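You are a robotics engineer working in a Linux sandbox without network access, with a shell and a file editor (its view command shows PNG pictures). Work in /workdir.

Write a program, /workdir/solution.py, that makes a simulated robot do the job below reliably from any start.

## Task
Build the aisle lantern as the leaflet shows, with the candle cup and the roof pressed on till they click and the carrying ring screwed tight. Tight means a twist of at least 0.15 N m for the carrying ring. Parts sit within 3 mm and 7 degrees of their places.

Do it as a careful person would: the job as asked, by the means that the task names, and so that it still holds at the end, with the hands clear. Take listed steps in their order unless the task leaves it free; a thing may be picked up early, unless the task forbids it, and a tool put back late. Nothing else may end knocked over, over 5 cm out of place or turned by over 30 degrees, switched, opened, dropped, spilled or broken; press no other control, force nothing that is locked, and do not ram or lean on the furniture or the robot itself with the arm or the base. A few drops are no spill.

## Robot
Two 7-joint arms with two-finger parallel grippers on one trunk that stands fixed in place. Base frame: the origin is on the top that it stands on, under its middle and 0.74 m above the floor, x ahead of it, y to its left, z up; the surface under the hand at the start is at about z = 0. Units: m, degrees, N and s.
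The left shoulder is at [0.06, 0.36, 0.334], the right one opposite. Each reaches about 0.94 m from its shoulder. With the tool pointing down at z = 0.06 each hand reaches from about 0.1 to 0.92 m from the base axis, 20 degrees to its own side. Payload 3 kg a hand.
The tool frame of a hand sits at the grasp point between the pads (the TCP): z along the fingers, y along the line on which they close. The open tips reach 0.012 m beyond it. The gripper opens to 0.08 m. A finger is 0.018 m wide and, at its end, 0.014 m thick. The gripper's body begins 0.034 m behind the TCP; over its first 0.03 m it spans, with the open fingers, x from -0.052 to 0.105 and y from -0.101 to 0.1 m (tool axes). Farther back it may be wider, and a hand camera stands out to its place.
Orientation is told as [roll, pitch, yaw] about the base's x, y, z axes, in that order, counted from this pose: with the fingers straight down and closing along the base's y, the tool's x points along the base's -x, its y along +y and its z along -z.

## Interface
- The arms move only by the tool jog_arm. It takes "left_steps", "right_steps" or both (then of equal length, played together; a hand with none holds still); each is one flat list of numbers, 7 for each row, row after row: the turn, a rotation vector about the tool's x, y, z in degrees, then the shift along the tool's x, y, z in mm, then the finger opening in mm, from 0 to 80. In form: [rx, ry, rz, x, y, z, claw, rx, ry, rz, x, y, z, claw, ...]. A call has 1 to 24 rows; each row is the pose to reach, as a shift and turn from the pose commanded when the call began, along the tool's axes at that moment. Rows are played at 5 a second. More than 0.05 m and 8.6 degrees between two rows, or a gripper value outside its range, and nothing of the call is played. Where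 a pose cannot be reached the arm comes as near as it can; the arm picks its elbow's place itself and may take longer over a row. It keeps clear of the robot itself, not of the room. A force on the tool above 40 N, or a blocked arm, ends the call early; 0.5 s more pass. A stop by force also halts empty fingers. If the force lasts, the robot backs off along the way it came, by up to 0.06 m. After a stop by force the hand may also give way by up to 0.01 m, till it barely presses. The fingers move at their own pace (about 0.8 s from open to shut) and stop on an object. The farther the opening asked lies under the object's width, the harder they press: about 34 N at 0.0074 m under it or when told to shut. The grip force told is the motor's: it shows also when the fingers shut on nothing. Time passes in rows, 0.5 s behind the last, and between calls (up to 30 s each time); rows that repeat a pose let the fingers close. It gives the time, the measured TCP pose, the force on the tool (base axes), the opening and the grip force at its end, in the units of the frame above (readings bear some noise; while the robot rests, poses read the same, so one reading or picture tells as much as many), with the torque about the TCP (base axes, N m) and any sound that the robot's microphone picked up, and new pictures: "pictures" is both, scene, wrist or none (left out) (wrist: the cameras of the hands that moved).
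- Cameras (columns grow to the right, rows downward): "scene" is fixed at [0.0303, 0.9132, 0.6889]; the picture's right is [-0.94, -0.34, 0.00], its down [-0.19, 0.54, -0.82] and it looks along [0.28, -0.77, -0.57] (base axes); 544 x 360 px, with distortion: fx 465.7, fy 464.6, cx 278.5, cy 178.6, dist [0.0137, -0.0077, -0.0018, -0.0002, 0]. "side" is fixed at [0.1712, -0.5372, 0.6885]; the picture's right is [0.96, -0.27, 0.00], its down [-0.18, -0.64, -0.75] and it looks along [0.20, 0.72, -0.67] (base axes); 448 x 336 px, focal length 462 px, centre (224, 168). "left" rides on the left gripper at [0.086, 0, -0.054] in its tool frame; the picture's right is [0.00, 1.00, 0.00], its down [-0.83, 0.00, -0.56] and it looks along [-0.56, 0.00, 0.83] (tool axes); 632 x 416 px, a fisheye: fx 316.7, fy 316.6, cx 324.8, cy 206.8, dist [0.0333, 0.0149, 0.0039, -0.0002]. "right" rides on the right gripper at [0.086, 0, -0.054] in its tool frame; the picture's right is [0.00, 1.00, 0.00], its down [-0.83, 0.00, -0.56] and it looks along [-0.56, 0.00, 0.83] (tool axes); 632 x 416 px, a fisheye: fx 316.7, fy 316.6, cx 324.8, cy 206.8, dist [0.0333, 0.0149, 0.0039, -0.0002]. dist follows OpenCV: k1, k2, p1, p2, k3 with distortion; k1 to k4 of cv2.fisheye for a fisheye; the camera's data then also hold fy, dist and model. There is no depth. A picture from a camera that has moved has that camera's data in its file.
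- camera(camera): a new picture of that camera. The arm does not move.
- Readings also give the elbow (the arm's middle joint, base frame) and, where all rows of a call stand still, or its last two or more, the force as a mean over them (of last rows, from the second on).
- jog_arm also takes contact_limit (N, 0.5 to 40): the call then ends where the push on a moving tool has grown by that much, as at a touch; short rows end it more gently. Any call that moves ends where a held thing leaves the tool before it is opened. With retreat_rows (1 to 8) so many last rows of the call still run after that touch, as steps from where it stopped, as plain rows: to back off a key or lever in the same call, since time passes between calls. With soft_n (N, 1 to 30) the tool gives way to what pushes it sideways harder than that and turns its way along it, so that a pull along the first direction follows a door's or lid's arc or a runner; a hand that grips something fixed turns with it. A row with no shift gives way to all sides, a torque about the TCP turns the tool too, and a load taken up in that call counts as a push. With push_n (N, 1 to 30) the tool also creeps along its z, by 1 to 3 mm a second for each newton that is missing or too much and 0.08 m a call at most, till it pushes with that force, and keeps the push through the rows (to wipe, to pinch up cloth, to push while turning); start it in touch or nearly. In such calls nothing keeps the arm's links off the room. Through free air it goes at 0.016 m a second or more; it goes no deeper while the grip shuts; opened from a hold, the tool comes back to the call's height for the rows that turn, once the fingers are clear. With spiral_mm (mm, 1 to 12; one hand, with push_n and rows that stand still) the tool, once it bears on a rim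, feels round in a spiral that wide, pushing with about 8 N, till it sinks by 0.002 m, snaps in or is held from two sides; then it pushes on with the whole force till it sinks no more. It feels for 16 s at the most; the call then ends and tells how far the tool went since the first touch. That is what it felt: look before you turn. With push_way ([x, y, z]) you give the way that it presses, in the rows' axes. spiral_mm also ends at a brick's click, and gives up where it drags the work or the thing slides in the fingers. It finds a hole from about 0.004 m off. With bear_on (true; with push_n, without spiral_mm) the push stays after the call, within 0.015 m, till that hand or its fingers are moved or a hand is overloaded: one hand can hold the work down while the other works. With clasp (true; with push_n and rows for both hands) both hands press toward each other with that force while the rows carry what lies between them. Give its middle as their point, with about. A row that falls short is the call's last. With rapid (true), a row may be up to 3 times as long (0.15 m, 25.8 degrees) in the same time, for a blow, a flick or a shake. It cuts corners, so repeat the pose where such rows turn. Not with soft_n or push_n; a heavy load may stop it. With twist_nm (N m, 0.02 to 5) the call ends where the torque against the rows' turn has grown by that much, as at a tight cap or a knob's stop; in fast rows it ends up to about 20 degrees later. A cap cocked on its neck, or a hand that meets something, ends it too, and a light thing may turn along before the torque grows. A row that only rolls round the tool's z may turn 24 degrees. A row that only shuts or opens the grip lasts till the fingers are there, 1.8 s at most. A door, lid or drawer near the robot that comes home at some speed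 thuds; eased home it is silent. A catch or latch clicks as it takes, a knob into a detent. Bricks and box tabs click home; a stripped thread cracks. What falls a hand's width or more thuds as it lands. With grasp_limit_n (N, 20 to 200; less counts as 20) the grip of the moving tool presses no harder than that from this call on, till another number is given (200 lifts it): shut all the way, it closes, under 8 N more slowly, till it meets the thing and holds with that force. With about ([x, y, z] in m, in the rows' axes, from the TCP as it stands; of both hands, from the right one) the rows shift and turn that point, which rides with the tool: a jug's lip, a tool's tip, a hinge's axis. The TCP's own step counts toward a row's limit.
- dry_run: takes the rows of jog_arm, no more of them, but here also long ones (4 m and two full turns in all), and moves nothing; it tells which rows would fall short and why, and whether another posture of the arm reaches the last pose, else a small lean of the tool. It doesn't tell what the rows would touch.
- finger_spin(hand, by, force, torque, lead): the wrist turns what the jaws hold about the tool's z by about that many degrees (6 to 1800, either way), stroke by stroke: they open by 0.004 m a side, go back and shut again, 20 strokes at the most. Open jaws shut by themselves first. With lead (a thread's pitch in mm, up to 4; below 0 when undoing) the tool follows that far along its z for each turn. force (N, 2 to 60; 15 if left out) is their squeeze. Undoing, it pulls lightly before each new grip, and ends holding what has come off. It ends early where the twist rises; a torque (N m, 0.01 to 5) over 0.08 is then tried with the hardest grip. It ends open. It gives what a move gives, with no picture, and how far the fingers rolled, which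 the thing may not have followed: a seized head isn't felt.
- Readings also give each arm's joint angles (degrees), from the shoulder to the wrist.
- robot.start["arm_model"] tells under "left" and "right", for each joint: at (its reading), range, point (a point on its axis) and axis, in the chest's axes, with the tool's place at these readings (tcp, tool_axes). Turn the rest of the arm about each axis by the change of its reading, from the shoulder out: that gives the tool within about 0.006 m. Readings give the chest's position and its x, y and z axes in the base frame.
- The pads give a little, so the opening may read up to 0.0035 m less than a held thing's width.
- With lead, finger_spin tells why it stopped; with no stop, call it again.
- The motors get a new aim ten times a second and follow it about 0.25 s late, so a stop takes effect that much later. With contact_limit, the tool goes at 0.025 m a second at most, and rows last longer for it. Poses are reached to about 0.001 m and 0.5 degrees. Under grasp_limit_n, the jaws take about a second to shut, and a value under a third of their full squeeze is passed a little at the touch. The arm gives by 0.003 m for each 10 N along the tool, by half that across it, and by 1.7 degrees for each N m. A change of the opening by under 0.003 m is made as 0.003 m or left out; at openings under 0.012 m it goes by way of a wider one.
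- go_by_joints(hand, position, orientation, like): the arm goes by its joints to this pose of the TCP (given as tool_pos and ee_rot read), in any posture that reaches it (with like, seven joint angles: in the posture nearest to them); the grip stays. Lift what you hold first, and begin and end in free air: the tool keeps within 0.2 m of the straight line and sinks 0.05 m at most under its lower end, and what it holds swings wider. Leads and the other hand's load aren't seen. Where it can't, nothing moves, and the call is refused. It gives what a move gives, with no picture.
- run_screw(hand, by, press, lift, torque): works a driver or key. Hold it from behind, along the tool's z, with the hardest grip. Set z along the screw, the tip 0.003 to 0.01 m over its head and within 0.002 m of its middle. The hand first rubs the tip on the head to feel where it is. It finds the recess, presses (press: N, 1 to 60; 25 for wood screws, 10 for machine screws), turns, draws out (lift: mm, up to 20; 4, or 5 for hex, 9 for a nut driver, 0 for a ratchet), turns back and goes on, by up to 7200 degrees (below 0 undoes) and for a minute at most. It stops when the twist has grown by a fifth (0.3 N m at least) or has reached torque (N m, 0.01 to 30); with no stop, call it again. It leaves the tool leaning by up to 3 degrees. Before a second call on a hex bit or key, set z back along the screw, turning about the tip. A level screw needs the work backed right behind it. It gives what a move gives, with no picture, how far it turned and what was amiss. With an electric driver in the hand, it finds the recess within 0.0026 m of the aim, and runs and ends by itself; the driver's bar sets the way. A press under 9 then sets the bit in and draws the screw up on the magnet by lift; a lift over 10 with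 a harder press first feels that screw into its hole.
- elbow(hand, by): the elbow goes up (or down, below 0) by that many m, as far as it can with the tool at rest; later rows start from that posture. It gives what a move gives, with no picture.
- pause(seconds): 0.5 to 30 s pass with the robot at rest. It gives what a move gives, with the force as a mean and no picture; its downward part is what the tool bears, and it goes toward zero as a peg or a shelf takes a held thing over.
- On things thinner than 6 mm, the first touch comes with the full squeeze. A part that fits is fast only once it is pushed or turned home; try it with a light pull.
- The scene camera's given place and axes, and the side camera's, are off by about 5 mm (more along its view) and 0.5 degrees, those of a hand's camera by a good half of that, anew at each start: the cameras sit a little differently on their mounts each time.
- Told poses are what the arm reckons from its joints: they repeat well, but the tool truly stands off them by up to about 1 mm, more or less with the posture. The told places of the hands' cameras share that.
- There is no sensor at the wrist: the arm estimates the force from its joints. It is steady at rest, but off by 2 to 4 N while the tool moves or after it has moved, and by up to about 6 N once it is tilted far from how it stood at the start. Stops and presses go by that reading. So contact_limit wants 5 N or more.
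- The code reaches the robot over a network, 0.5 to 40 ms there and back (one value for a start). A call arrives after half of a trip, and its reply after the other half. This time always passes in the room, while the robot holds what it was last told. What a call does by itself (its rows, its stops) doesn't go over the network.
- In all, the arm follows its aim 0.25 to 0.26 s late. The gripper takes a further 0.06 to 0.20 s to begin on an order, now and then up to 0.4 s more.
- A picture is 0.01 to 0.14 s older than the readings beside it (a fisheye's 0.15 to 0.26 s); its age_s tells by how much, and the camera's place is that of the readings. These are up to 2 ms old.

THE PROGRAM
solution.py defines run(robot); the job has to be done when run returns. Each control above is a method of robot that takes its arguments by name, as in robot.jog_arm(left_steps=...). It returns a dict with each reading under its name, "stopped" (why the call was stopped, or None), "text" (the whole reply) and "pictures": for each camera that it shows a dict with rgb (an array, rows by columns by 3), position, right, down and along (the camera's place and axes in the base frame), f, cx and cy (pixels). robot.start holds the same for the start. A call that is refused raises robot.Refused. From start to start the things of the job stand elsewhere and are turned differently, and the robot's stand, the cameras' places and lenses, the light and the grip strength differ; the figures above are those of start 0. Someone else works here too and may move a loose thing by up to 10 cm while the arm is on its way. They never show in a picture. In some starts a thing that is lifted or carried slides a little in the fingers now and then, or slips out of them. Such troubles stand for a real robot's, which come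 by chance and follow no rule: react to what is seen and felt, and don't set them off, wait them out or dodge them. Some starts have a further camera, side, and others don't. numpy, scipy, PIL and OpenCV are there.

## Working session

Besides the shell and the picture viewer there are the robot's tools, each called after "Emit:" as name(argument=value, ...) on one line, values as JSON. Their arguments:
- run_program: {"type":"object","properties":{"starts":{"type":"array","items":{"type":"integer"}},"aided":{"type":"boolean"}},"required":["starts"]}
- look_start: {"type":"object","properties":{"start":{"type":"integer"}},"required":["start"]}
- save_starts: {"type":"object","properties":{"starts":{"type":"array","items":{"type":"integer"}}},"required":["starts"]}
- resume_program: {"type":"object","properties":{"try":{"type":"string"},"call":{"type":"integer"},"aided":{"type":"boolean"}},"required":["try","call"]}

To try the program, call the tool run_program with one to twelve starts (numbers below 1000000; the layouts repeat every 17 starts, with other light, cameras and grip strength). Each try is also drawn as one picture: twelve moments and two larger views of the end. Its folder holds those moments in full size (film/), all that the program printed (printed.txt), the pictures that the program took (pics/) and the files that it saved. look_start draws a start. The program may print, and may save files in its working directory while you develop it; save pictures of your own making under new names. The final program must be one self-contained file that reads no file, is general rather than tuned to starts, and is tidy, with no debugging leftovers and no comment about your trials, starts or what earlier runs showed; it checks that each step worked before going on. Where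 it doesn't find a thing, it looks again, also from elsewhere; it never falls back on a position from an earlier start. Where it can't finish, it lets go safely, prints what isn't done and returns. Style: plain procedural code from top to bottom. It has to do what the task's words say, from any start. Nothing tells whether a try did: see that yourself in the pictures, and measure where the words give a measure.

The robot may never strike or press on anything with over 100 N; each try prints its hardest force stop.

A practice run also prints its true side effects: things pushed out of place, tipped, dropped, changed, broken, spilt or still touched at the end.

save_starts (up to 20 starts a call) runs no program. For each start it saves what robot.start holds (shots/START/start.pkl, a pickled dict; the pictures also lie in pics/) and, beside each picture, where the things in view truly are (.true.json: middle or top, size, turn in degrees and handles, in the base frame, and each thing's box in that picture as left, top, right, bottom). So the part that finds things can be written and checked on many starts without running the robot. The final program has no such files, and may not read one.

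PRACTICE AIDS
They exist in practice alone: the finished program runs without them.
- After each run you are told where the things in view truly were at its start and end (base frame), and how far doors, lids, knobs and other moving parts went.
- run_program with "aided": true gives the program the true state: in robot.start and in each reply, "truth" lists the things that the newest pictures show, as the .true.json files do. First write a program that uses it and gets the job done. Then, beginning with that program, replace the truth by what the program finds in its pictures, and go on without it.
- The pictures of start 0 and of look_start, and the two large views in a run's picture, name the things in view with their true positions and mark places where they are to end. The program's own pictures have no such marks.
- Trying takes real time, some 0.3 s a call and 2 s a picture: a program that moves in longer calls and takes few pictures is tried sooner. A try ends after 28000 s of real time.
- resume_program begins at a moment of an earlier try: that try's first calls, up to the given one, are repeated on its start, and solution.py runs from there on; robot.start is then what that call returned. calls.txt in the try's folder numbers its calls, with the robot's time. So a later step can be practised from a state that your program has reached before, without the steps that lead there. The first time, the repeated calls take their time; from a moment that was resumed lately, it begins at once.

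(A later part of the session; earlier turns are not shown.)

```bash
cd /workdir; cat src/p1_basics.py src/p4_arms.py
```

```text
"""Builds the aisle lantern: cup, candle, four panes, roof, hood and carrying ring.

Lengths are in metres and angles in degrees unless a name says otherwise. A pose is a 4x4 matrix.
"""
import itertools
import re
from contextlib import suppress
from types import SimpleNamespace

import cv2
import numpy as np
from scipy import ndimage
from scipy.optimize import least_squares
from scipy.sparse.csgraph import dijkstra
from scipy.spatial import ConvexHull, cKDTree
from scipy.spatial.distance import cdist
from scipy.spatial.transform import Rotation

HANDS = ("left", "right")
OTHER = {"left": "right", "right": "left"}
PANES = ["pane 1", "pane 2", "pane 3", "pane 4"]


class Trouble(Exception):
    """A step did not work out."""


class NoWay(Trouble):
    """An arm cannot get to a posture."""


# ---------------------------------------------------------------- poses


def shift(x=0.0, y=0.0, z=0.0):
    pose = np.eye(4)
    pose[:3, 3] = x, y, z
    return pose


def turn(axes, angles):
    pose = np.eye(4)
    pose[:3, :3] = Rotation.from_euler(axes, angles, degrees=True).as_matrix()
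    return pose


def inverse(pose):
    return np.linalg.inv(pose)


def carried(pose, points):
    return points @ pose[:3, :3].T + pose[:3, 3]


def nudged(pose, step):
    """The pose shifted and turned (radians) along its own axes."""
    change = shift(*step[:3])
    change[:3, :3] = Rotation.from_rotvec(step[3:]).as_matrix()
    return pose @ change


def difference(pose, other):
    """The step with which nudged() takes one pose to the other."""
    change = inverse(pose) @ other
    return np.r_[change[:3, 3], Rotation.from_matrix(change[:3, :3]).as_rotvec()]


def distance(pose, other):
    return np.linalg.norm(pose[:3, 3] - other[:3, 3])


def heading(vector):
    return np.degrees(np.arctan2(vector[1], vector[0]))


def lean(pose):
    """The angle between a pose's z and the vertical."""
    return np.degrees(np.arccos(np.clip(pose[2, 2], -1, 1)))


def lies(pose):
    return 20 < lean(pose) < 160


def upside_down(pose):
    return lean(pose) >= 160


def lies_flat(name, pose):
    return name in PANES and lean(pose) > 55


def unit(vectors):
    return vectors / (np.linalg.norm(vectors, axis=-1, keepdims=True) + 1e-15)


DOWN = turn("y", 180)


# ---------------------------------------------------------------- the arms and the room around them

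# Boxes in the tool frame (mm): body, its thicker back, rear box, camera, flange and the knob on it.
HAND_BOXES = np.array([(-23, 23, -102, 102, -70, -34), (-32, 32, -102, 102, -126, -70), (-52, -23, -18, 18, -79, -41),
                       (23, 105, -16, 16, -92, -38), (-44, 44, -44, 44, -160, -100),
                       (-72, -20, -72, 72, -160, -100)]) / 1000
# Balls (x, y, z, radius) round the mast between the arms.
MAST = np.array([(0, 0, 0.02, 0.052), (0.033, 0, 0.09, 0.04), (-0.06, 0, 0.09, 0.04)]
                + [(-0.01, 0, z, 0.028) for z in np.arange(0.06, 1.2, 0.025)])


def read_arm(start, hand):
    """The arm's joints in the base frame, and balls (link, place, radius) that cover its links."""
    model = start["arm_model"][hand]
    chest, axes = np.array(start["chest position"]), np.array(start["chest axes"])
    points, directions = np.array(model["point"]) @ axes + chest, unit(np.array(model["axis"]) @ axes)
    tool = np.eye(4)
    tool[:3, :3] = Rotation.from_matrix((np.array(model["tool_axes"]) @ axes).T).as_matrix()
    tool[:3, 3] = np.array(model["tcp"]) @ axes + chest
    shoulder, upper, elbow, wrist = points[1], points[2], points[3], points[5]
    forearm = directions[4] * np.sign(directions[4] @ (wrist - elbow))
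    bulge = directions[5] * np.sign(directions[0, 2])  # One arm is the mirror image of the other.
    balls = [(0, (*shoulder[:2], z), 0.075) for z in (0.02, 0.08, 0.14, 0.2, 0.26)]
    balls += [(0, (*shoulder[:2], 0), 0.1)]
    balls += [(1, shoulder + side * 0.06 * directions[1], 0.072) for side in (-1, 0, 1)]
    balls += [(2, shoulder + part * (upper - shoulder), 0.068) for part in (0.25, 0.5, 0.75)]
    balls += [(3, elbow + side * 0.05 * directions[3], 0.066) for side in (-1, 1)]
    balls += [(4, wrist - back * forearm, 0.062) for back in (0.36, 0.29, 0.22)]
    balls += [(5, wrist - back * forearm + out * bulge, radius)
              for back, out, radius in ((0.15, 0.06, 0.045), (0.08, 0.075, 0.045), (0, 0.075, 0.056), (0, 0, 0.056))]
    balls += [(6, carried(tool, np.array([0, 0, -back])), 0.052) for back in (0.18, 0.24)]
    balls += [(7, carried(tool, np.array(place)), radius) for place, radius in (
        ((0, 0, -0.11), 0.065), ((0, 0.065, -0.08), 0.055), ((0, -0.065, -0.08), 0.055), ((0.075, 0, -0.065), 0.04),
        ((0, 0.025, -0.015), 0.035), ((0, -0.025, -0.015), 0.035))]
    links, places, radii = (np.array(column) for column in zip(*balls))
    low, high = np.array(model["range"], float).T
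    high[3] -= 4  # With the elbow folded all the way, the forearm meets the shoulder.
    return SimpleNamespace(at=np.array(model["at"]), low=low, high=high, points=points, axes=directions, tool=tool,
                           links=links, places=places, radii=radii)


def link_motions(arm, postures):
    """How each link has moved from where the arm's model shows it: postures x 8 x 4 x 4."""
    turns = np.radians(postures - arm.at)[:, :, None] * arm.axes
    steps = np.tile(np.eye(4), (len(postures), 8, 1, 1))
    steps[:, 1:, :3, :3] = Rotation.from_rotvec(turns.reshape(-1, 3)).as_matrix().reshape(-1, 7, 3, 3)
    steps[:, 1:, :3, 3] = arm.points - np.einsum("njab,jb->nja", steps[:, 1:, :3, :3], arm.points)
    for link in range(2, 8):
        steps[:, link] = steps[:, link - 1] @ steps[:, link]
    return steps


def tool_poses(arm, postures):
    return link_motions(arm, postures)[:, 7] @ arm.tool


def ball_places(arm, motions):
    motions = motions[:, arm.links]
    return np.einsum("nkab,kb->nka", motions[..., :3, :3], arm.places) + motions[..., :3, 3]


def solve(arm, poses, postures):
    """Postures that reach the poses, found from the given ones, and whether they do."""
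    for _ in range(40):
        motions = link_motions(arm, postures)
        tools = motions[:, 7] @ arm.tool
        spin = Rotation.from_matrix(poses[:, :3, :3] @ tools[:, :3, :3].transpose(0, 2, 1)).as_rotvec()
        error = np.hstack([poses[:, :3, 3] - tools[:, :3, 3], 0.3 * spin])
        size = np.linalg.norm(error, axis=1)
        if size.max() < 1e-4:
            break
        axes = np.einsum("njab,jb->nja", motions[:, :7, :3, :3], arm.axes)
        points = np.einsum("njab,jb->nja", motions[:, :7, :3, :3], arm.points) + motions[:, :7, :3, 3]
        effect = np.dstack([np.cross(axes, tools[:, None, :3, 3] - points), 0.3 * axes])
        error *= np.minimum(1, 0.1 / (size + 1e-9))[:, None]
        free = np.ones(postures.shape + (1,))
        for _ in range(2):
            gain = np.linalg.solve((effect * free).transpose(0, 2, 1) @ effect + 4e-4 * np.eye(6), error[:, :, None])
            wanted = postures + np.degrees(effect * free @ gain)[:, :, 0]
            free[(wanted < arm.low + 3) | (wanted > arm.high - 3)] = 1e-3
        postures = np.clip(wanted, arm.low + 3, arm.high - 3)
    return postures, size < 1e-3


def plain_postures(arm, poses, swing=0):
    """Rough postures for the poses: the elbow up or swung aside, the wrist not flipped."""
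    wrists = poses[:, :3, 3] - 0.21 * poses[:, :3, 2] - arm.points[1]
    side = np.sign(arm.axes[0, 2])
    far = np.clip((np.hypot(wrists[:, 0], wrists[:, 1]) - 0.3) / 0.45, 0, 1)[:, None]
    postures = (1 - far) * np.array([0, 0, 0, 155, 0, 25, 0]) + far * np.array([0, 50, 0, 65, 0, 65, 0])
    postures[:, 0] = side * (heading(wrists.T) - swing)
    postures[:, 2] = side * swing
    rest = tool_poses(arm, postures)[:, :3, :3].transpose(0, 2, 1) @ poses[:, :3, :3]
    roll = np.degrees(np.arctan2(rest[:, 1, 0] - rest[:, 0, 1], rest[:, 0, 0] + rest[:, 1, 1]))
    middle = (arm.low[6] + arm.high[6]) / 2
    postures[:, 6] = (roll * np.sign(arm.axes[6] @ arm.tool[:3, 2]) - middle + 180) % 360 - 180 + middle
    return np.clip(postures, arm.low + 3, arm.high - 3)


def strain(arm, postures):
    """Grows as joints come near their limits, the elbow straightens or swings aside, or the wrist twists."""
    room = np.minimum(postures - arm.low, arm.high - postures)
    return (np.sum(np.maximum(0, 1 - room / [20, 20, 20, 14, 20, 20, 25]) ** 2, axis=-1)
            + np.maximum(0, (48 - postures[..., 3]) / 20) ** 2 + (postures[..., 4] / 120) ** 2
            + np.prod(np.sin(np.radians(postures[..., 1:3])), axis=-1) ** 2)


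def tool_of(job, hand):
    return shift(*job.now[hand + "_tool_pos"]) @ turn("xyz", job.now[hand + "_ee_rot"]) @ DOWN


def posture_of(job, hand):
    return np.array(job.now[hand + "_joint angles"])


def load_box(load):
    """The box in the tool frame that a held thing fills."""
    points = carried(load.in_tool, shape_of(load.name).shell)
    return np.column_stack([points.min(axis=0), points.max(axis=0)]).ravel()


def surroundings(job, hand, skip=(), other_posture=None):
    """Balls (x, y, z, radius) for the things, the mast and the other arm. Without a posture for that arm,
    only the part counts that it cannot turn away."""
    held = [load.name for load in job.held.values()]
    shells = [carried(pose, shape_of(name).shell) for name, pose in job.things.items()
              if name not in held and name not in skip]
    other = job.arms[OTHER[hand]]
    posture = posture_of(job, OTHER[hand]) if other_posture is None else other_posture
    balls = np.column_stack([ball_places(other, link_motions(other, posture[None]))[0], other.radii + 0.02])
    if other_posture is None:
        balls = balls[np.linalg.norm(balls[:, :2] - other.points[0, :2], axis=1) < 0.02]
        balls = balls[balls[:, 2] < other.points[1, 2] + 0.01]
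    return np.vstack([np.column_stack([shell, np.zeros(len(shell))]) for shell in shells] + [MAST, balls])


def clearance(job, hand, postures, around, opening=0.08, load=None):
    """For each posture, the least gap between the arm, with what it holds, and everything else."""
    arm = job.arms[hand]
    half = opening / 2
    fingers = [(-0.01, 0.01, side * half, side * (half + width), back, front) for side in (-1, 1)
               for width, back, front in ((0.015, -0.007, 0.012), (0.021, -0.015, -0.007), (0.028, -0.034, -0.015))]
    boxes = np.vstack([HAND_BOXES, fingers] + ([] if load is None else [load])).reshape(-1, 3, 2)
    middles, halves = boxes.mean(axis=2), np.abs(np.diff(boxes, axis=2)[:, :, 0]) / 2
    signs = np.array(list(itertools.product((-1, 1), repeat=3)))
    corners = (middles[:, None] + halves[:, None] * signs).reshape(-1, 3)
    motions = link_motions(arm, postures)
    outer, inner = (arm.links >= 3) & (arm.links <= 6), arm.links <= 2
    gaps = []
    for tool, balls in zip(motions[:, 7] @ arm.tool, ball_places(arm, motions)):
        own = np.column_stack([balls[inner], arm.radii[inner]])
        points = np.vstack([around, own])
        local = (points[:, :3] - tool[:3, 3]) @ tool[:3, :3]
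        near = np.all(np.abs(local) < 0.2 + points[:, 3:], axis=1)
        beyond = np.maximum(np.abs(local[near, None] - middles) - halves, 0)
        placed = carried(tool, corners)
        gaps.append(min(
            np.min(np.linalg.norm(beyond, axis=2) - points[near, 3:], initial=0.1),
            np.min(cdist(balls[outer], around[:, :3]) - around[:, 3] - arm.radii[outer, None]),
            np.min(cdist(balls[arm.links == 6], own[:, :3]) - own[:, 3] - arm.radii[arm.links == 6, None]),
            np.min(job.wall[3] - balls[outer] @ job.wall[:3] - arm.radii[outer]),
            np.min(job.wall[3] - placed @ job.wall[:3]),
            np.min(balls[outer, 2] - arm.radii[outer]), np.min(placed[:8 * len(HAND_BOXES), 2])))
    return np.array(gaps)


# ---------------------------------------------------------------- moving


def jog(job, hand, rows, **options):
    """Plays rows of (step, opening), with steps as difference() gives them. Returns False if it was stopped."""
    flat = [float(value) for step, opening in rows
            for value in (*np.degrees(step[3:]), *(step[:3] * 1000), opening * 1000)]
    job.now = job.robot.jog_arm(**{hand + "_steps": flat}, **options)
    job.opening[hand] = rows[-1][1]
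    job.aim[hand] = nudged(job.aim[hand], rows[-1][0])
    if job.now["stopped"] or "push_n" in options or not arrived(job, hand, job.aim[hand]):
        job.aim[hand] = tool_of(job, hand)
    take_note(job)
    return not job.now["stopped"]


def arrived(job, hand, pose):
    error = difference(tool_of(job, hand), pose)
    return np.linalg.norm(error[:3]) < 0.003 and np.linalg.norm(error[3:]) < 0.02


def lose(job, name, how):
    """Breaks off the step so that a thing is sought anew."""
    if name in job.rack:
        job.rack.remove(name)
    job.fallen = name
    raise Trouble(f"the {name} {how}")


def take_note(job):
    """Notes whether a snap fit was heard to shut or to pop open. Raises Trouble if a hand has lost its load."""
    for sound in re.findall("snap|click|pop", " ".join(re.findall("heard:.*", job.now["text"]))):
        job.clicked, job.popped = sound != "pop", sound == "pop"
    if "left the tool" in (job.now["stopped"] or ""):
        job.now = {**job.robot.pause(seconds=1.5), "stopped": job.now["stopped"]}
    for hand, load in list(job.held.items()):
        if job.now[hand + "_grip_width"] < min(0.004, load.width / 2):
            del job.held[hand]
            job.things[load.name] = tool_of(job, hand) @ load.in_tool
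            lose(job, load.name, "slipped out of the fingers")


def pass_through(job, hand, poses, **options):
    """Takes the tool through some poses, a row for each. Returns False if it was stopped on the way."""
    return jog(job, hand, [(difference(job.aim[hand], pose), job.opening[hand]) for pose in poses], **options)


def move(job, hand, pose, speed=0.2, **options):
    """Takes the tool to a pose in a straight line. Returns False if it was stopped on the way."""
    first = job.aim[hand]
    step = difference(first, pose)
    count = int(max(np.linalg.norm(step[:3]) * 5 / speed, np.degrees(np.linalg.norm(step[3:])) / 7)) + 1
    poses = [nudged(first, step * part) for part in np.minimum(np.arange(1, count + 2) / count, 1)]
    for start in range(0, len(poses), 24):
        rows = poses[start:start + 24]
        if not pass_through(job, hand, rows, **options) or distance(job.aim[hand], rows[-1]) > 0.008:
            return False
    return True


def move_freely(job, hand, pose, speed=0.2):
    """A straight move through free air that has to arrive."""
    if not any(move(job, hand, pose, speed) and arrived(job, hand, pose) for _ in range(2)):
        raise Trouble(f"the {hand} hand fell short of its aim")


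def rise(job, hand, height):
    """Takes the tool straight up to that height, if it is lower."""
    tool = job.aim[hand]
    if tool[2, 3] < height - 0.003:
        move(job, hand, shift(z=height - tool[2, 3]) @ tool, 0.1)


def set_opening(job, hand, opening, **options):
    jog(job, hand, [(np.zeros(6), opening)], **options)


def swing(job, hand, posture, pose=None):
    """Goes by the joints to a posture, in stretches short enough to keep near the straight line, and in still
    shorter ones if the robot refuses those."""
    arm = job.arms[hand]
    first = posture_of(job, hand)
    done, count = 0, int(np.max(np.abs(posture - first) / [45, 45, 60, 60, 90, 90, 360])) + 1
    while done < count:
        like = first + (posture - first) * (done + 1) / count
        aim = pose if done + 1 == count and pose is not None else tool_poses(arm, like[None])[0]
        angles = Rotation.from_matrix((aim @ DOWN)[:3, :3]).as_euler("xyz", degrees=True)
        try:
            job.now = job.robot.go_by_joints(hand=hand, position=aim[:3, 3].tolist(), orientation=angles.tolist(),
                                             like=like.tolist())
        except job.robot.Refused as refusal:
            if np.max(np.abs(posture - first)) < 15 * count:
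                raise NoWay(f"the {hand} arm has no way there: {refusal}") from None
            done, count = 2 * done, 2 * count
            continue
        done += 1
        job.aim[hand] = aim if arrived(job, hand, aim) else tool_of(job, hand)
        take_note(job)
        if job.now["stopped"]:
            raise Trouble(f"the {hand} arm was stopped on its way")


def find_way(job, hand, goal):
    """Postures to pass through so that the arm keeps clear of everything, or None."""
    arm = job.arms[hand]
    ends = np.array([posture_of(job, hand), goal])
    around = surroundings(job, hand, other_posture=posture_of(job, OTHER[hand]))
    load = load_box(job.held[hand]) if hand in job.held else None
    opening = job.now[hand + "_grip_width"]
    lifted = np.array([shift(z=rise) @ pose for rise in (0.06, 0.14, 0.24) for pose in tool_poses(arm, ends)])
    above, reached = solve(arm, lifted, np.tile(ends, (3, 1)))
    folded = [np.r_[end[0] + end[2], bend, 0, elbow, 0, wrist, end[6]] for end in (*ends, ends.mean(axis=0))
              for bend, elbow, wrist in ((-25, 135, 70), (-30, 110, 100), (-20, 70, 130))]
    stops = np.vstack([ends, above[reached], folded])
    scatter = np.random.default_rng(0).normal(size=(6, *stops.shape)) * [25, 10, 10, 15, 15, 20, 25]
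    strays = np.clip(stops + scatter, arm.low + 5, arm.high - 5).reshape(-1, 7)
    stops = np.vstack([stops, strays[clearance(job, hand, strays, around, opening, load) > 0.02]])
    end_gaps = clearance(job, hand, ends, around, opening, load)
    costs = cdist(stops * [1, 1, 1, 0.8, 0.4, 0.4, 0.2], stops * [1, 1, 1, 0.8, 0.4, 0.4, 0.2]) + 15
    checked = np.zeros(costs.shape, bool)
    for trial in itertools.count():
        # Stretches are checked only once they lie on the cheapest way; a narrow gap makes them dearer.
        toward_goal = dijkstra(np.where(checked | (trial < 600), costs, np.inf), indices=1, return_predecessors=True)[1]
        if toward_goal[0] < 0:
            return None
        way = [0]
        while way[-1] != 1:
            way.append(toward_goal[way[-1]])
        unchecked = [(a, b) for a, b in zip(way, way[1:]) if not checked[a, b]]
        if not unchecked:
            return stops[way[1:]]
        a, b = unchecked[trial % len(unchecked)]
        path = np.linspace(stops[a], stops[b], int(costs[a, b] / 3) + 2)
        travelled = cdist(tool_poses(arm, path)[:, :3, 3], tool_poses(arm, ends)[:, :3, 3])
        gaps = clearance(job, hand, path, around, opening, load)
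        gap = np.min(gaps[gaps < np.min(end_gaps - 0.004 + 0.15 * travelled, axis=1)], initial=0.05)
        costs[a, b] = costs[b, a] = costs[a, b] + 4 / gap - 80 if gap > 0.01 else np.inf
        checked[a, b] = checked[b, a] = True


def follow(job, hand, posture, pose=None):
    """Takes the arm to a posture. One that it does not get to stays on the list of those to avoid."""
    job.failed[hand].append(posture)
    way = find_way(job, hand, posture)
    if way is None:
        raise NoWay(f"no clear way for the {hand} arm")
    for stop in way[:-1]:
        swing(job, hand, stop)
    swing(job, hand, way[-1], pose)
    job.failed[hand].pop()


def failures_near(job, hand, postures):
    """For each posture, how often the arm has failed in one like it; with the wrist rolled elsewhere, that counts half."""
    return sum((np.abs(postures - failed)[:, :joints].max(axis=1) < 25) / 2 for failed in job.failed[hand] for joints in (6, 7))


def park(job, hand, others_postures):
    """Stands the arm up over its shoulder, turned so that it is clear of the other arm in those postures."""
    now = posture_of(job, hand)
    postures = np.array([(angle, -15, 0, 45, 0, 150, now[6]) for angle in range(-90, 91, 15)], float)
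    gaps = clearance(job, hand, postures, surroundings(job, hand))
    for index, posture in enumerate(postures):
        around = surroundings(job, OTHER[hand], job.things, posture)
        gaps[index] = min(gaps[index], clearance(job, OTHER[hand], others_postures, around).min())
    effort = np.abs(postures[:, 0] - now[0]) / 20000 + 0.02 * failures_near(job, hand, postures)
    goal = postures[np.argmax(np.minimum(gaps, 0.05) - effort)]
    if np.max(np.abs(goal - now)) > 10:
        follow(job, hand, goal)


def travel(job, hand, pose, postures):
    """Takes the tool to a pose in the first of the postures, with the other arm clear of them all."""
    park(job, OTHER[hand], np.vstack([postures, posture_of(job, hand)]))
    follow(job, hand, postures[0], pose)


def postures_for(job, hand, poses):
    """For each swing of the elbow and each pose, a posture that reaches it and its strain (infinite if none does)."""
    arm = job.arms[hand]
    swings = np.array([0, 50, -50] + [90, -90] * job.cramped)
    postures, reached = solve(arm, np.tile(poses, (len(swings), 1, 1)),
                              np.vstack([plain_postures(arm, poses, angle) for angle in swings]))
    costs = np.where(reached, strain(arm, postures), np.inf).reshape(len(swings), -1)
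    return postures.reshape(len(swings), -1, 7), costs + np.abs(swings)[:, None] / 200


def easiest_postures(job, hand, poses):
    postures, costs = postures_for(job, hand, poses)
    best = np.argmin(costs, axis=0), np.arange(len(poses))
    return postures[best], costs[best]
```

```bash
cd /workdir; cat src/p6_plan.py
```

```text
# ---------------------------------------------------------------- choosing grips

LIFT = 0.14
# For each thing: the least and the greatest width at which the fingers may find it, and their opening before.
GRIPPED = {"frame": (0.005, 0.017, 0.034), "cup": (0.0415, 0.0475, 0.062), "candle": (0.0325, 0.0385, 0.054),
           "pane": (0.001, 0.006, 0.022), "roof": (0.0326, 0.0386, 0.056), "hood": (0.0505, 0.0565, 0.072),
           "ring": (0.0235, 0.0295, 0.068), "loop": (0.0025, 0.0085, 0.024)}
# How far over its foot a thing that stands is gripped.
GRIP_HEIGHTS = {"cup": 0.038, "candle": 0.036, "pane": 0.114, "roof": 0.063, "hood": 0.013}
# The grip on the ring's loop for screwing, in the ring's frame.
LOOP_GRIP = shift(z=0.047) @ DOWN
# A flat pane is gripped with its head tipped up by this much; the hand first stands this far off that grip.
TIPPED_UP, STAND_OFF = turn("x", -45), shift(0, -0.055, 0.032)


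def opening_for(name, pose):
    return 0.076 if lies(pose) and name != "ring" else GRIPPED[kind_of(name)][2]


def footing(pose):
    """The pose of a thing that stands. For one that lies, a level pose under its foot end, however it is rolled."""
    if not lies(pose):
        return pose
    return shift(*carried(pose, np.array([0, 0, 0.0056]))[:2]) @ turn("z", heading(pose[:3, 2]))


def pitched(height, pitch):
    """The tool at that height over the table, or as much higher as keeps its tips off it. A pitch raises the camera."""
    tips = 0.012 * np.cos(np.radians(pitch)) + 0.009 * abs(np.sin(np.radians(pitch)))
    return shift(z=max(height, tips + 0.002)) @ turn("y", pitch) @ DOWN


def grips_for(job, name, pose, goals, for_building):
    """Pairs of effort and tool pose in the thing's own frame, the plainest first."""
    kind = kind_of(name)
    if kind == "frame" and "roof" in job.lantern:
        grips = [(0, np.array([shift(z=0.229) @ turn("z", yaw) @ DOWN for yaw in range(0, 360, 30)]))]
    elif kind == "frame":
        # Pushed by a post at its back, the frame digs its front edge into the table.
        ahead = unit(carried(inverse(pose), goals[0][:3, 3]))
        grips = [(0.8 - ahead @ post[:3, 3] / 0.07, shift(z=0.124) @ post @ turn("z", yaw) @ DOWN)
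                 for post in (turn("z", corner) @ shift(0.052, 0.052) for corner in QUARTERS) for yaw in QUARTERS
                 if ahead @ post[:3, 3] > -0.01]
    elif kind == "ring" and for_building:
        # The other hand needs the side of the loop free, so the camera is turned or raised from there.
        grips = [(pitch / 30, inverse(pose) @ footing(pose) @ turn("z", yaw) @ pitched(0.0155, pitch))
                 for yaw, pitch in ((0, 0), (180, 30), (180, 45))]
    elif lies_flat(name, pose):
        grips = [(abs(pitch) / 30, np.array([STAND_OFF @ TIPPED_UP @ turn("z", side) @ pitched(0.119, pitch) for side in (0, 180)]))
                 for pitch in (0, 15, -15)]
    elif upside_down(pose):
        grips = [(abs(pitch) / 30, inverse(HEADSTANDS[name]) @ pitched(0.022 if name == "cup" else 0.013, pitch))
                 for pitch in (0, 15, -18, 30)]
    elif lies(pose) and for_building:
        grips = []
    elif lies(pose) and goals and not lies(goals[0]):
        # Only a steeply slanted hand stays off the table both while the thing lies and once it is stood up.
        grips = [(0, shift(-0.001, 0, 0.04) @ turn("yz", (66, 180)) @ DOWN), (0, shift(-0.005, 0, 0.043) @ turn("y", -38) @ DOWN)]
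    elif lies(pose) or kind == "ring":
        # From aslant the closing fingers turn the thing to suit themselves. Steep pitches need some height.
        thick, middle = (carried(pose, np.array([0, 0, z])) for z in
                         {"ring": (0.0065, 0.026), "candle": (0.025, 0.025), "cup": (0.036, 0.024)}[kind])
        pitches = {0: 0.0155, 15: 0, -18: 0, 30: 0, 42: 0, 52: 0.024, -30: 0.027, 60: 0.0325}
        grips = [(abs(pitch) / 40 + effort, np.array([
            inverse(pose) @ shift(*place[:2]) @ turn("z", heading(pose[:3, 2]) + side + yaw) @ pitched(max(place[2], least), pitch)
            for side in (0, 180) for yaw in yaws])) for pitch, least in pitches.items() if least < thick[2] + 0.011
            for effort, place, yaws in ((0, thick, (0, -15, 15)), (0.6, thick, (-45, -30, 30, 45)), (1.2, middle, (60, 75, 90, 105, 120)))]
    else:
        pitches = (0,) if for_building and kind in ("cup", "candle", "roof") else (0, 15, -18, 30, -30, 42, 52, 62)
        grips = [(max(pitch / 30, -pitch / 20) + abs(aside) * 40, shift(aside) @ pitched(GRIP_HEIGHTS[kind], pitch))
                 for pitch in pitches for aside in ((0, 0.02, -0.02) if kind == "pane" else (0,))]
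    return sorted(grips, key=lambda grip: grip[0])


def alike(name, poses):
    """All the poses in which a thing looks as it does in one of these."""
    period = 360 if name == "frame" else PERIODS.get(kind_of(name), 15)
    return np.array([pose @ turn("z", angle) for pose in poses for angle in range(0, 360, 360 if lies(pose) else period)])


def height_over(goal):
    """From how far up a thing is lowered to a goal, so that it clears the frame's posts."""
    return max(0.08, 0.16 - goal[2, 3])


def best_reach(job, hand, name, poses, grip, height):
    """The easiest of the thing's poses at which to hold it in that grip, coming down from that height, or None."""
    postures, costs = postures_for(job, hand, poses @ grip)
    usable = costs < 2.5
    if not usable.any():
        return None
    poses, tools = (np.broadcast_to(each, usable.shape + (4, 4))[usable] for each in (poses, poses @ grip))
    postures, costs = postures[usable], costs[usable]
    paths = [postures]
    for part in (0.5, 1):
        postures, reached = solve(job.arms[hand], shift(z=part * height) @ tools, postures)
        costs = np.where(reached, np.maximum(costs, strain(job.arms[hand], postures)), np.inf)
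        paths.insert(0, postures)
    costs += np.abs(postures - posture_of(job, hand)).mean(axis=1) / 500 + failures_near(job, hand, postures)
    costs += (np.abs(np.diff(paths, axis=0)).max(axis=(0, 2)) / 20 - 1.5).clip(0)  # The elbow should not have to swing round.
    around = surroundings(job, hand, job.lantern if name == "frame" else [name])
    best = None
    for index in np.argsort(costs):
        if costs[index] >= (best.cost if best else 2.5):
            break
        path = np.array(paths)[:, index]
        gap = clearance(job, hand, path, around, opening_for(name, poses[index])).min()
        cost = costs[index] + 0.01 / np.clip(gap, 1e-4, 0.03) - 1 / 3
        if gap > 0.006 and cost < (best.cost if best else np.inf):
            best = SimpleNamespace(hand=hand, cost=cost, pose=poses[index], tool=tools[index], postures=path,
                                   height=height)
    return best


def plan_grip(job, name, pose, goals, hands=HANDS, for_building=True):
    """The easiest way to grip a thing at that pose with which it can also be put at one of the goals, or None."""
    best = None
    for (effort, grip), hand in itertools.product(grips_for(job, name, pose, goals, for_building), hands):
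        if best and best.cost < effort + 0.15:
            break
        plan = best_reach(job, hand, name, alike(name, [pose]), grip, LIFT)
        if plan and goals:
            arrival = best_reach(job, hand, name, alike(name, goals), inverse(plan.pose) @ plan.tool, height_over(goals[0]))
            plan.cost += arrival.cost if arrival else np.inf
        if plan and plan.cost + effort < (best.cost if best else np.inf):
            best = plan
            best.cost += effort
            best.for_building = for_building
    return best


def free_places(job, name):
    """Poses at which a thing can be put aside, the roomiest first."""
    if kind_of(name) == "pane":
        return vacant(job, "block", SLOTS)
    pose, size = job.things[name], shape_of(name).high
    places = grid_of((0.4, 0.05), (0.2, 0.4), 0.02)
    room = cKDTree(footprints(job, [name])).query(places)[0] - (size[2] if lies(pose) else 1.42 * size[0])
    room = np.minimum(room, np.min(-places @ job.table[:, :2].T - job.table[:, 2], axis=1) - 0.12)
    merit = np.minimum(room, 0.08) - 0.15 * np.linalg.norm(places - (0.38, 0), axis=1)
    chosen = []
    for index in np.argsort(-merit):
        if room[index] > 0.02 and all(np.linalg.norm(places[index] - other) > 0.07 for other in chosen):
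            chosen.append(places[index])
    if upside_down(pose):
        return [shift(*place) @ HEADSTANDS[name] for place in chosen[:8]]
    upright = [shift(*place) for place in chosen[:8] if name != "ring"]
    rest = turn("z", -heading(pose[:3, 2])) @ shift(*-pose[:2, 3]) @ pose
    return upright + [shift(*place) @ turn("z", yaw) @ rest for place in chosen[:5] for yaw in QUARTERS if lies(pose)]


def handy_places(job, name, goals, hands):
    """Yields the free places from which a thing can be taken to one of the goals, the awkward ones last."""
    awkward = []
    for spot in free_places(job, name):
        if lies(spot) and name != "ring":
            plan = plan_grip(job, name, spot, [footing(spot)], for_building=False)
        else:
            plan = plan_grip(job, name, spot, goals, hands)
        if plan and plan.cost < 1.2:
            yield spot
        elif plan:
            awkward.append((plan.cost, spot))
    for _, spot in sorted(awkward, key=lambda pair: pair[0]):
        yield spot


def roomier_place(job, hemmed=None):
    """The pose to slide the frame to, away from the arms, the mast and a thing that it hems in, or None."""
    frame = job.things["frame"]
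    steps = grid_of(np.zeros(2), 0.15, 0.006)
    places = frame[:2, 3] + steps
    posts = np.array([arm.points[0, :2] for arm in job.arms.values()] + [(0, 0)])
    lack = np.max(np.array([0.275, 0.275, 0.25]) - cdist(places, posts), axis=1).clip(0)
    if hemmed:
        lack += (0.3 - np.linalg.norm(places - job.things[hemmed][:2, 3], axis=1)).clip(0) / 2
    here = np.argmin(np.linalg.norm(steps, axis=1))
    others = np.vstack([carried(inverse(frame) @ pose, form.shell) for form, pose in standing(job, job.lantern)])
    tree = cKDTree(others[:, :2])
    gaps = np.min([tree.query(part * steps @ frame[:2, :2], p=np.inf)[0] for part in np.linspace(0, 1, 12)], axis=0)
    free = gaps > min(0.08, gaps[here] - 0.001)
    best = np.argmin(np.where(free, 5 * lack + np.linalg.norm(steps, axis=1), np.inf))
    return shift(*steps[best]) @ frame if lack[here] - lack[best] > 0.012 else None


def imagined(job, gone, **placed):
    """The job as it would stand with some things gone and some at other poses."""
    things = {name: pose for name, pose in job.things.items() if name not in gone}
    return SimpleNamespace(**{**vars(job), "things": {**things, **placed}})


def effort_to_grip(job, name):
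    plan = plan_grip(job, name, job.things[name], [], for_building=False)
    return plan.cost if plan else 10


def out_of_reach(job, name):
    """Breaks off the step, and allows wider swings of the elbows from now on."""
    job.cramped = True
    raise Trouble(f"the hands cannot get at the {name}")


def blocker_of(job, hemmed):
    """The loose neighbour whose absence would help most to grip the last of the hemmed things, and where it can go."""
    name = hemmed[-1]
    apart = {other: distance(pose, job.things[name]) for other, pose in job.things.items()}
    places = {other: [spot for spot in free_places(job, other) if distance(spot, job.things[name]) > apart[other] + 0.04]
              for other in ("cup", "candle", "roof", "hood", "ring") if other not in job.lantern + hemmed}
    if ("roof" in job.lantern or not set(job.lantern) & set(PANES)) and roomier_place(job, name) is not None:
        places["frame"] = [roomier_place(job, name)]
    near = [other for other in places if places[other] and apart[other] < 0.25]
    if not near:
        out_of_reach(job, name)
    blocker = min(near, key=lambda other: effort_to_grip(imagined(job, group_of(job, other)), name) + apart[other])
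    return blocker, places[blocker]


def pressing(pane):
    """The upright tool with its tips a little over the foot end of a flat pane."""
    return shift(*carried(pane, np.array([0, 0, 0.02]))) @ shift(z=0.026) @ turn("z", heading(pane[:3, 2])) @ DOWN


def plan_drag(job, name, perch):
    """The easiest way to press on a flat pane and drag it to a perch without running into anything, or None."""
    pane, plans = job.things[name], []
    for hand, roll in itertools.product(HANDS, (0, 180)):
        first, last = (pressing(pose) @ turn("z", roll) for pose in (pane, perch))
        plan = best_reach(job, hand, name, pane[None], inverse(pane) @ first, LIFT)
        if plan is None:
            continue
        path = plan.postures[-1:]
        for part in np.linspace(0.1, 1, 10):
            posture, reached = solve(job.arms[hand], nudged(first, part * difference(first, last))[None], path[-1:])
            plan.cost += strain(job.arms[hand], posture[0]) / 10 if reached[0] else np.inf
            path = np.vstack([path, posture])
        swept = load_box(SimpleNamespace(name=name, in_tool=inverse(last) @ shift(z=0.012) @ perch))
        if plan.cost < 5 and clearance(job, hand, path[2:], surroundings(job, hand, [name]), load=swept).min() > 0.006:
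            plan.perch, plan.last = perch, last
            plans.append(plan)
    return min(plans, key=lambda plan: plan.cost, default=None)


def plan_screwing(job, hand):
    """Postures with the tool upright over the stud, the wrist rolled from one end of its range to the other in the
    way that tightens, or None if the hand has no room for that."""
    arm = job.arms[hand]
    plan = best_reach(job, hand, "ring", alike("hood", [job.things["frame"]]), shift(z=0.215) @ LOOP_GRIP, 0.08)
    if plan is None or plan.cost > 1.5:
        return None
    postures = np.repeat(plan.postures[-1:], 31, axis=0)
    postures[:, 6] = np.linspace(arm.low[6] + 12, arm.high[6] - 12, 31)[::int(np.sign(arm.axes[6] @ arm.tool[:3, 2]))]
    return postures if clearance(job, hand, postures, surroundings(job, hand, ["ring"])).min() > 0.003 else None


def plan_hand_over(job, giver):
    """The easiest postures for the giver to hold its load out and for the taker to stand off from the load's top."""
    taker, load = OTHER[giver], job.held[giver]
    side = 1 if taker == "left" else -1
    toward_giver = -load.in_tool[2, :3]
    if load.name == "ring":
        rolls, tilts = [90 - heading(toward_giver)], (45, 65, 85)
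        grips = [grip for grip in (LOOP_GRIP, turn("z", 180) @ LOOP_GRIP) if grip[:2, 0] @ unit(toward_giver[:2]) < 0.3]
    else:
        # The hands face each other, with their fingers crossed.
        rolls, tilts = QUARTERS, (80, 100)
        grips = [turn("z", heading(load.in_tool[1]) + yaw) @ pitched(GRIP_HEIGHTS[load.name], 0) for yaw in (0, 180)]
    poses = np.array([shift(x, -0.03 * side, z) @ turn("zxz", (roll, tilt, 90 + 90 * side + yaw))
                      for x in (0.36, 0.44) for z in (0.34, 0.42) for yaw in (-25, 0, 25) for tilt in tilts for roll in rolls])
    offers = poses @ inverse(load.in_tool)
    giving, effort = easiest_postures(job, giver, offers)
    gaps = clearance(job, giver, giving, surroundings(job, giver))
    best = None
    for grip in grips:
        taking, costs = easiest_postures(job, taker, poses @ grip)
        waiting, reached = solve(job.arms[taker], poses @ grip @ shift(z=-0.12), taking)
        costs = np.where(reached, effort + np.maximum(costs, strain(job.arms[taker], waiting)), np.inf)
        for index in np.argsort(costs)[:12]:
            gap = clearance(job, taker, waiting[index, None], surroundings(job, taker, other_posture=giving[index]), 0.024)
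            cost = costs[index] + 0.01 / np.clip(min(gap[0], gaps[index]), 1e-4, 0.04)
            if cost < (best.cost if best else 5):
                best = SimpleNamespace(cost=cost, grip=grip, offer=offers[index], giving=giving[index],
                                       waiting=waiting[index])
    return best
```

```bash
cd /workdir; cat src/p7_hands.py
```

```text
# ---------------------------------------------------------------- taking things and putting them down


def anchor_of(job, name):
    """The thing that shows best where this one is."""
    group = group_of(job, name)
    return "roof" if "roof" in group else group[0]


def look_for(job, hand, name):
    """Finds a thing anew in a picture. Returns how far it is from where it was thought to be."""
    anchor = anchor_of(job, name)
    before = job.things[anchor]
    # One view cannot tell how a clear pane lies; it can only check its place.
    if not locate(job, [take_view(job, hand)], anchor, round_about=anchor not in PANES):
        rise(job, hand, 0.3)
        find_again(job, anchor)
        return np.inf
    points = shape_of(anchor).shell
    return np.linalg.norm(carried(footing(job.things[anchor]), points) - carried(footing(before), points), axis=1).max()


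def tool_for(job, hand, name, spot, height=0.0):
    """The tool's pose that brings the load, or else the tool itself, that high over a spot on a thing."""
    grip = inverse(job.held[hand].in_tool) if hand in job.held else np.eye(4)
    return shift(z=height) @ footing(job.things[name]) @ spot @ grip


def close_in(job, plan, name, spot, low):
    """Goes to a low height over a spot on a thing and checks its place by sight. Returns False if it has moved."""
    hand = plan.hand
    travel(job, hand, shift(z=plan.height) @ plan.tool, plan.postures)
    moved = look_for(job, hand, name)
    if moved > 0.012:
        return False
    if moved > 0.004:
        move_freely(job, hand, tool_for(job, hand, name, spot, plan.height))
    for _ in range(3):
        if not move(job, hand, tool_for(job, hand, name, spot, low), contact_limit=10):
            job.failed[hand].append(plan.postures[0])
            break
        if look_for(job, hand, name) > 0.012:
            break
        if distance(tool_for(job, hand, name, spot, low), job.aim[hand]) < 0.0025:
            return True
    rise(job, hand, plan.tool[2, 3] + plan.height)
    return False


def grasp(job, hand, name, in_tool, widths, for_building=True):
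    """Shuts the fingers on a thing. Returns False, with the fingers open again, if they do not find its width."""
    opening = job.opening[hand]
    set_opening(job, hand, 0, grasp_limit_n=20 if name == "candle" else 200)
    found = job.now[hand + "_grip_width"]
    if not widths[0] <= found <= widths[1]:
        set_opening(job, hand, opening)
        return False
    job.held[hand] = SimpleNamespace(name=name, in_tool=in_tool, width=found, opening=opening, for_building=for_building)
    return True


def release(job, hand):
    load = job.held.pop(hand)
    job.things[load.name] = tool_of(job, hand) @ load.in_tool
    set_opening(job, hand, load.opening)


def scoop(job, hand, name):
    """Slips the lower finger under the head of a flat pane and tips the pane up. Returns the tool's pose at the end."""
    pane = job.things[name]
    tool = pane @ inverse(STAND_OFF) @ inverse(pane) @ job.aim[hand]
    if move(job, hand, pane @ shift(0, -0.065, 0.01) @ inverse(pane) @ tool, contact_limit=8):
        move(job, hand, tool, contact_limit=8)
        job.things[name] = pane @ TIPPED_UP @ shift(z=-0.0065)  # Its edge slides toward the fingertip as it rises.
    return tool


def take(job, name, plan):
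    """Grips a thing as planned. Returns False, with the hand up again, if that has to be planned anew."""
    hand = plan.hand
    grip = inverse(footing(job.things[name])) @ plan.tool
    variant = inverse(job.things[name]) @ plan.pose
    top = carried(job.things[name], shape_of(name).shell)[:, 2].max()
    set_opening(job, hand, opening_for(name, plan.pose))
    low = max(top + 0.025 - plan.tool[2, 3], 0.11 - (plan.tool @ job.mounts[hand])[2, 3], 0.02)
    if not close_in(job, plan, name, grip, low):
        return False
    tool = tool_for(job, hand, name, grip)
    if move(job, hand, tool, contact_limit=8) and lies_flat(name, plan.pose):
        tool = scoop(job, hand, name)
    if distance(job.aim[hand], tool) < 0.002:
        widths = (0.003, 0.07) if lies(plan.pose) and not plan.for_building else GRIPPED[kind_of(name)]
        in_tool = inverse(job.aim[hand]) @ job.things[name] @ variant
        if grasp(job, hand, name, in_tool, widths, plan.for_building):
            return True
    job.failed[hand].append(plan.postures[0])
    rise(job, hand, plan.tool[2, 3] + plan.height)
    if name != "frame":
        lose(job, name, "was not where the fingers sought it")
    return False


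def lift(job, hand):
    """Lifts what the hand has gripped off its place."""
    rise(job, hand, job.aim[hand][2, 3] + LIFT)
    if job.held[hand].name in job.rack:
        job.rack.remove(job.held[hand].name)


def put_down(job, hand, spots):
    """Sets the load down at the first of the spots that the hand can reach."""
    load = job.held[hand]
    take_view(job, hand)
    for spot in spots:
        plan = best_reach(job, hand, load.name, alike(load.name, [spot]), inverse(load.in_tool), LIFT)
        if plan:
            travel(job, hand, shift(z=LIFT) @ plan.tool, plan.postures)
            take_view(job, hand)
            move(job, hand, shift(z=-0.001) @ plan.pose @ inverse(load.in_tool), contact_limit=6)
            if distance(tool_of(job, hand) @ load.in_tool, plan.pose) < (0.01 if load.name in PANES else 0.005):
                release(job, hand)
                job.things[load.name] = plan.pose
                if load.name in PANES:
                    job.rack.append(load.name)
            rise(job, hand, plan.tool[2, 3] + LIFT)
            if hand not in job.held:
                return
    raise Trouble(f"no place to put the {load.name} down")


def slide_frame(job, goal):
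    """Slides the frame over the table by one of its posts. Once the roof is on, it is carried low by the stud."""
    plan = plan_grip(job, "frame", job.things["frame"], [goal])
    if plan is None:
        out_of_reach(job, "frame")
    if take(job, "frame", plan):
        hand = plan.hand
        load = job.held.pop(hand)
        raised = shift(z=0.015 if "roof" in job.lantern else 0.002)
        move(job, hand, raised @ job.aim[hand])
        move(job, hand, raised @ goal @ inverse(load.in_tool), contact_limit=15)
        frame = tool_of(job, hand) @ load.in_tool
        relocate(job, "frame", shift(*frame[:2, 3]) @ turn("z", heading(frame[:3, 0])))
        move(job, hand, job.things["frame"] @ inverse(load.in_tool), contact_limit=8)
        set_opening(job, hand, load.opening)
        rise(job, hand, plan.tool[2, 3] + LIFT)
        look_for(job, hand, "frame")


def move_aside(job, name, spots, hemmed=()):
    """Moves a thing to one of the spots, or else moves what keeps the hands from it."""
    if plan_grip(job, name, job.things[name], [], for_building=False):
        for spot in spots:
            plan = plan_grip(job, name, job.things[name], [spot], for_building=False)
            if plan:
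                if take(job, name, plan):
                    lift(job, plan.hand)
                    put_down(job, plan.hand, [spot] + free_places(job, name))
                return
    blocker, places = blocker_of(job, [*hemmed, name])
    if blocker == "frame":
        slide_frame(job, places[0])
    else:
        move_aside(job, blocker, places, [*hemmed, name])


def right_pane(job, name):
    """Sweeps a pane that leans on its neighbour upright, with the fingertips just over the other panes, so that it
    drops back into its slot."""
    leaning = job.things[name]
    upright = shift(*leaning[:3, 3]) @ turn("z", heading(leaning[:3, 0]))
    plan = plan_grip(imagined(job, [], **{name: upright}), name, upright, [], for_building=False)
    if plan is None:
        out_of_reach(job, name)
    hand = plan.hand
    tips = plan.tool[2, 3] - 0.012 * abs(plan.tool[2, 2]) - 0.009 * abs(plan.tool[2, 0])
    last = inverse(footing(leaning)) @ shift(z=0.134 - tips) @ plan.tool
    set_opening(job, hand, 0.06)
    if close_in(job, plan, name, shift(0.045) @ last, 0.04):
        if move(job, hand, tool_for(job, hand, name, shift(0.045) @ last), contact_limit=8):
            step = difference(job.aim[hand], tool_for(job, hand, name, last))
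            parts = np.minimum(np.arange(1, 21) / 16, 1)
            jog(job, hand, [(step * part, 0.06 - 0.046 * part) for part in parts], contact_limit=8)
            set_opening(job, hand, 0.004)
        lose(job, name, "has been pushed upright")


def drag_pane(job, name, plan):
    """Presses on a flat pane with the fingertips and drags it to the planned perch."""
    hand = plan.hand
    spot = inverse(footing(job.things[name])) @ plan.tool
    set_opening(job, hand, 0.044)
    if not close_in(job, plan, name, spot, 0.03):
        return
    pane = job.things[name]
    move(job, hand, tool_for(job, hand, name, spot), contact_limit=8)
    jog(job, hand, [(np.zeros(6), 0.044)] * 20, push_n=5)
    if job.aim[hand][2, 3] > plan.perch[2, 3]:
        if lean(pane) > 95:
            # Only its foot rests on the block, so it must not turn yet.
            move(job, hand, shift(*pane[:2, 2] * -0.035) @ job.aim[hand], 0.03, push_n=5)
        move(job, hand, shift(z=-0.0125) @ plan.last, 0.03, push_n=5)
        job.things[name] = plan.perch
    lose(job, name, "has been dragged to where a finger can get under it")


def raise_pane(job, name):
    """Lifts a pane that lies on the block if its head juts out where a finger can get under it, or else drags it
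    to such a perch."""
    block, ends = job.things["block"], np.array([(0, 0, 0), (0, 0, 0.123)])
    panes = [pane for pane in both_ways(job.things[name])
             if pane[2, 3] > 0.02 and np.all(np.abs(difference(block, pane)[:2]) < (0.1, 0.065))]
    ways = [(np.abs(carried(perch, ends) - carried(pane, ends)).max(), pane, perch)
            for pane, perch in itertools.product(panes, block @ PERCHES) if perch[:3, 2] @ pane[:3, 2] > -0.7]
    for way, pane, perch in sorted(ways, key=lambda entry: entry[0]):
        job.things[name] = pane
        plan = plan_grip(job, name, pane if way < 0.012 else perch, [])
        if plan and way < 0.012:
            if take(job, name, plan):
                job.held[plan.hand].for_building = False
                lift(job, plan.hand)
            return
        plan = plan and plan_drag(job, name, perch)
        if plan:
            drag_pane(job, name, plan)
            return
    out_of_reach(job, name)


def sight_offer(job, taker, pose):
    """Finds the load of the other hand; it may have swung between the fingers, and the ring rolled round its axis."""
    view, giver = take_view(job, taker), OTHER[taker]
    load, tool = job.held[giver], tool_of(job, giver)
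    blockers = view.blockers + [(hand_shape(load.width), tool)]
    guesses = [tool @ turn("y", swung) @ inverse(tool) @ pose @ turn("z", roll) for swung in (0, -6, 6, -13, 13)
               for roll in ((0, -20, 20, -40, 40, -65, 65) if load.name == "ring" else (0,))]
    seen, match = best_fit(view, SHAPES[load.name], guesses, pose, (0.0015, 0.0015, 0.001, 0.03, 0.03, 0.2), blockers)
    return seen if match > 0.3 else pose


def hand_over(job, giver):
    """Passes the load to the other hand, which takes it by its top. Returns that hand."""
    taker, name = OTHER[giver], job.held[giver].name
    widths = GRIPPED["loop" if name == "ring" else name]
    plan = plan_hand_over(job, giver)
    if plan is None:
        put_down(job, giver, free_places(job, name))
        raise Trouble(f"the {name} cannot be handed over with this grip")
    set_opening(job, taker, widths[2])
    travel(job, giver, plan.offer, plan.giving[None])
    follow(job, taker, plan.waiting)
    pose = tool_of(job, giver) @ job.held[giver].in_tool
    for stand_off in (0.045, 0.025):
        pose = sight_offer(job, taker, pose)
        move_freely(job, taker, pose @ plan.grip @ shift(z=-stand_off))
    taken = move(job, taker, pose @ plan.grip, contact_limit=8) and grasp(job, taker, name, inverse(plan.grip), widths)
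    if taken:
        if upside_down(job.things[name]):
            job.things[name] = shift(*job.things[name][:2, 3])
        set_opening(job, giver, job.held.pop(giver).opening)
    move(job, taker, pose @ plan.grip @ shift(z=-0.12), 0.1)
    if not taken:
        raise Trouble(f"the other hand missed the {name}")
    return taker


def fetch(job, name, seats, hands=HANDS):
    """Lifts a thing in a grip with which it can be put into one of its seats in the frame. Returns the hand."""
    for _ in range(12):
        for hand, load in list(job.held.items()):
            if load.name == name and load.for_building:
                return hand_over(job, hand) if upside_down(job.things[name]) else hand
            put_down(job, hand, free_places(job, load.name))
        if name in PANES and lies(job.things[name]):
            (raise_pane if lies_flat(name, job.things[name]) else right_pane)(job, name)
            continue
        goals = [job.things["frame"] @ seat for seat in seats if not upside_down(job.things[name])]
        plan = plan_grip(job, name, job.things[name], goals, hands)
        if plan is None:
            move_aside(job, name, handy_places(job, name, goals, hands))
        elif take(job, name, plan):
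            lift(job, plan.hand)
    raise Trouble(f"cannot get hold of the {name}")
```

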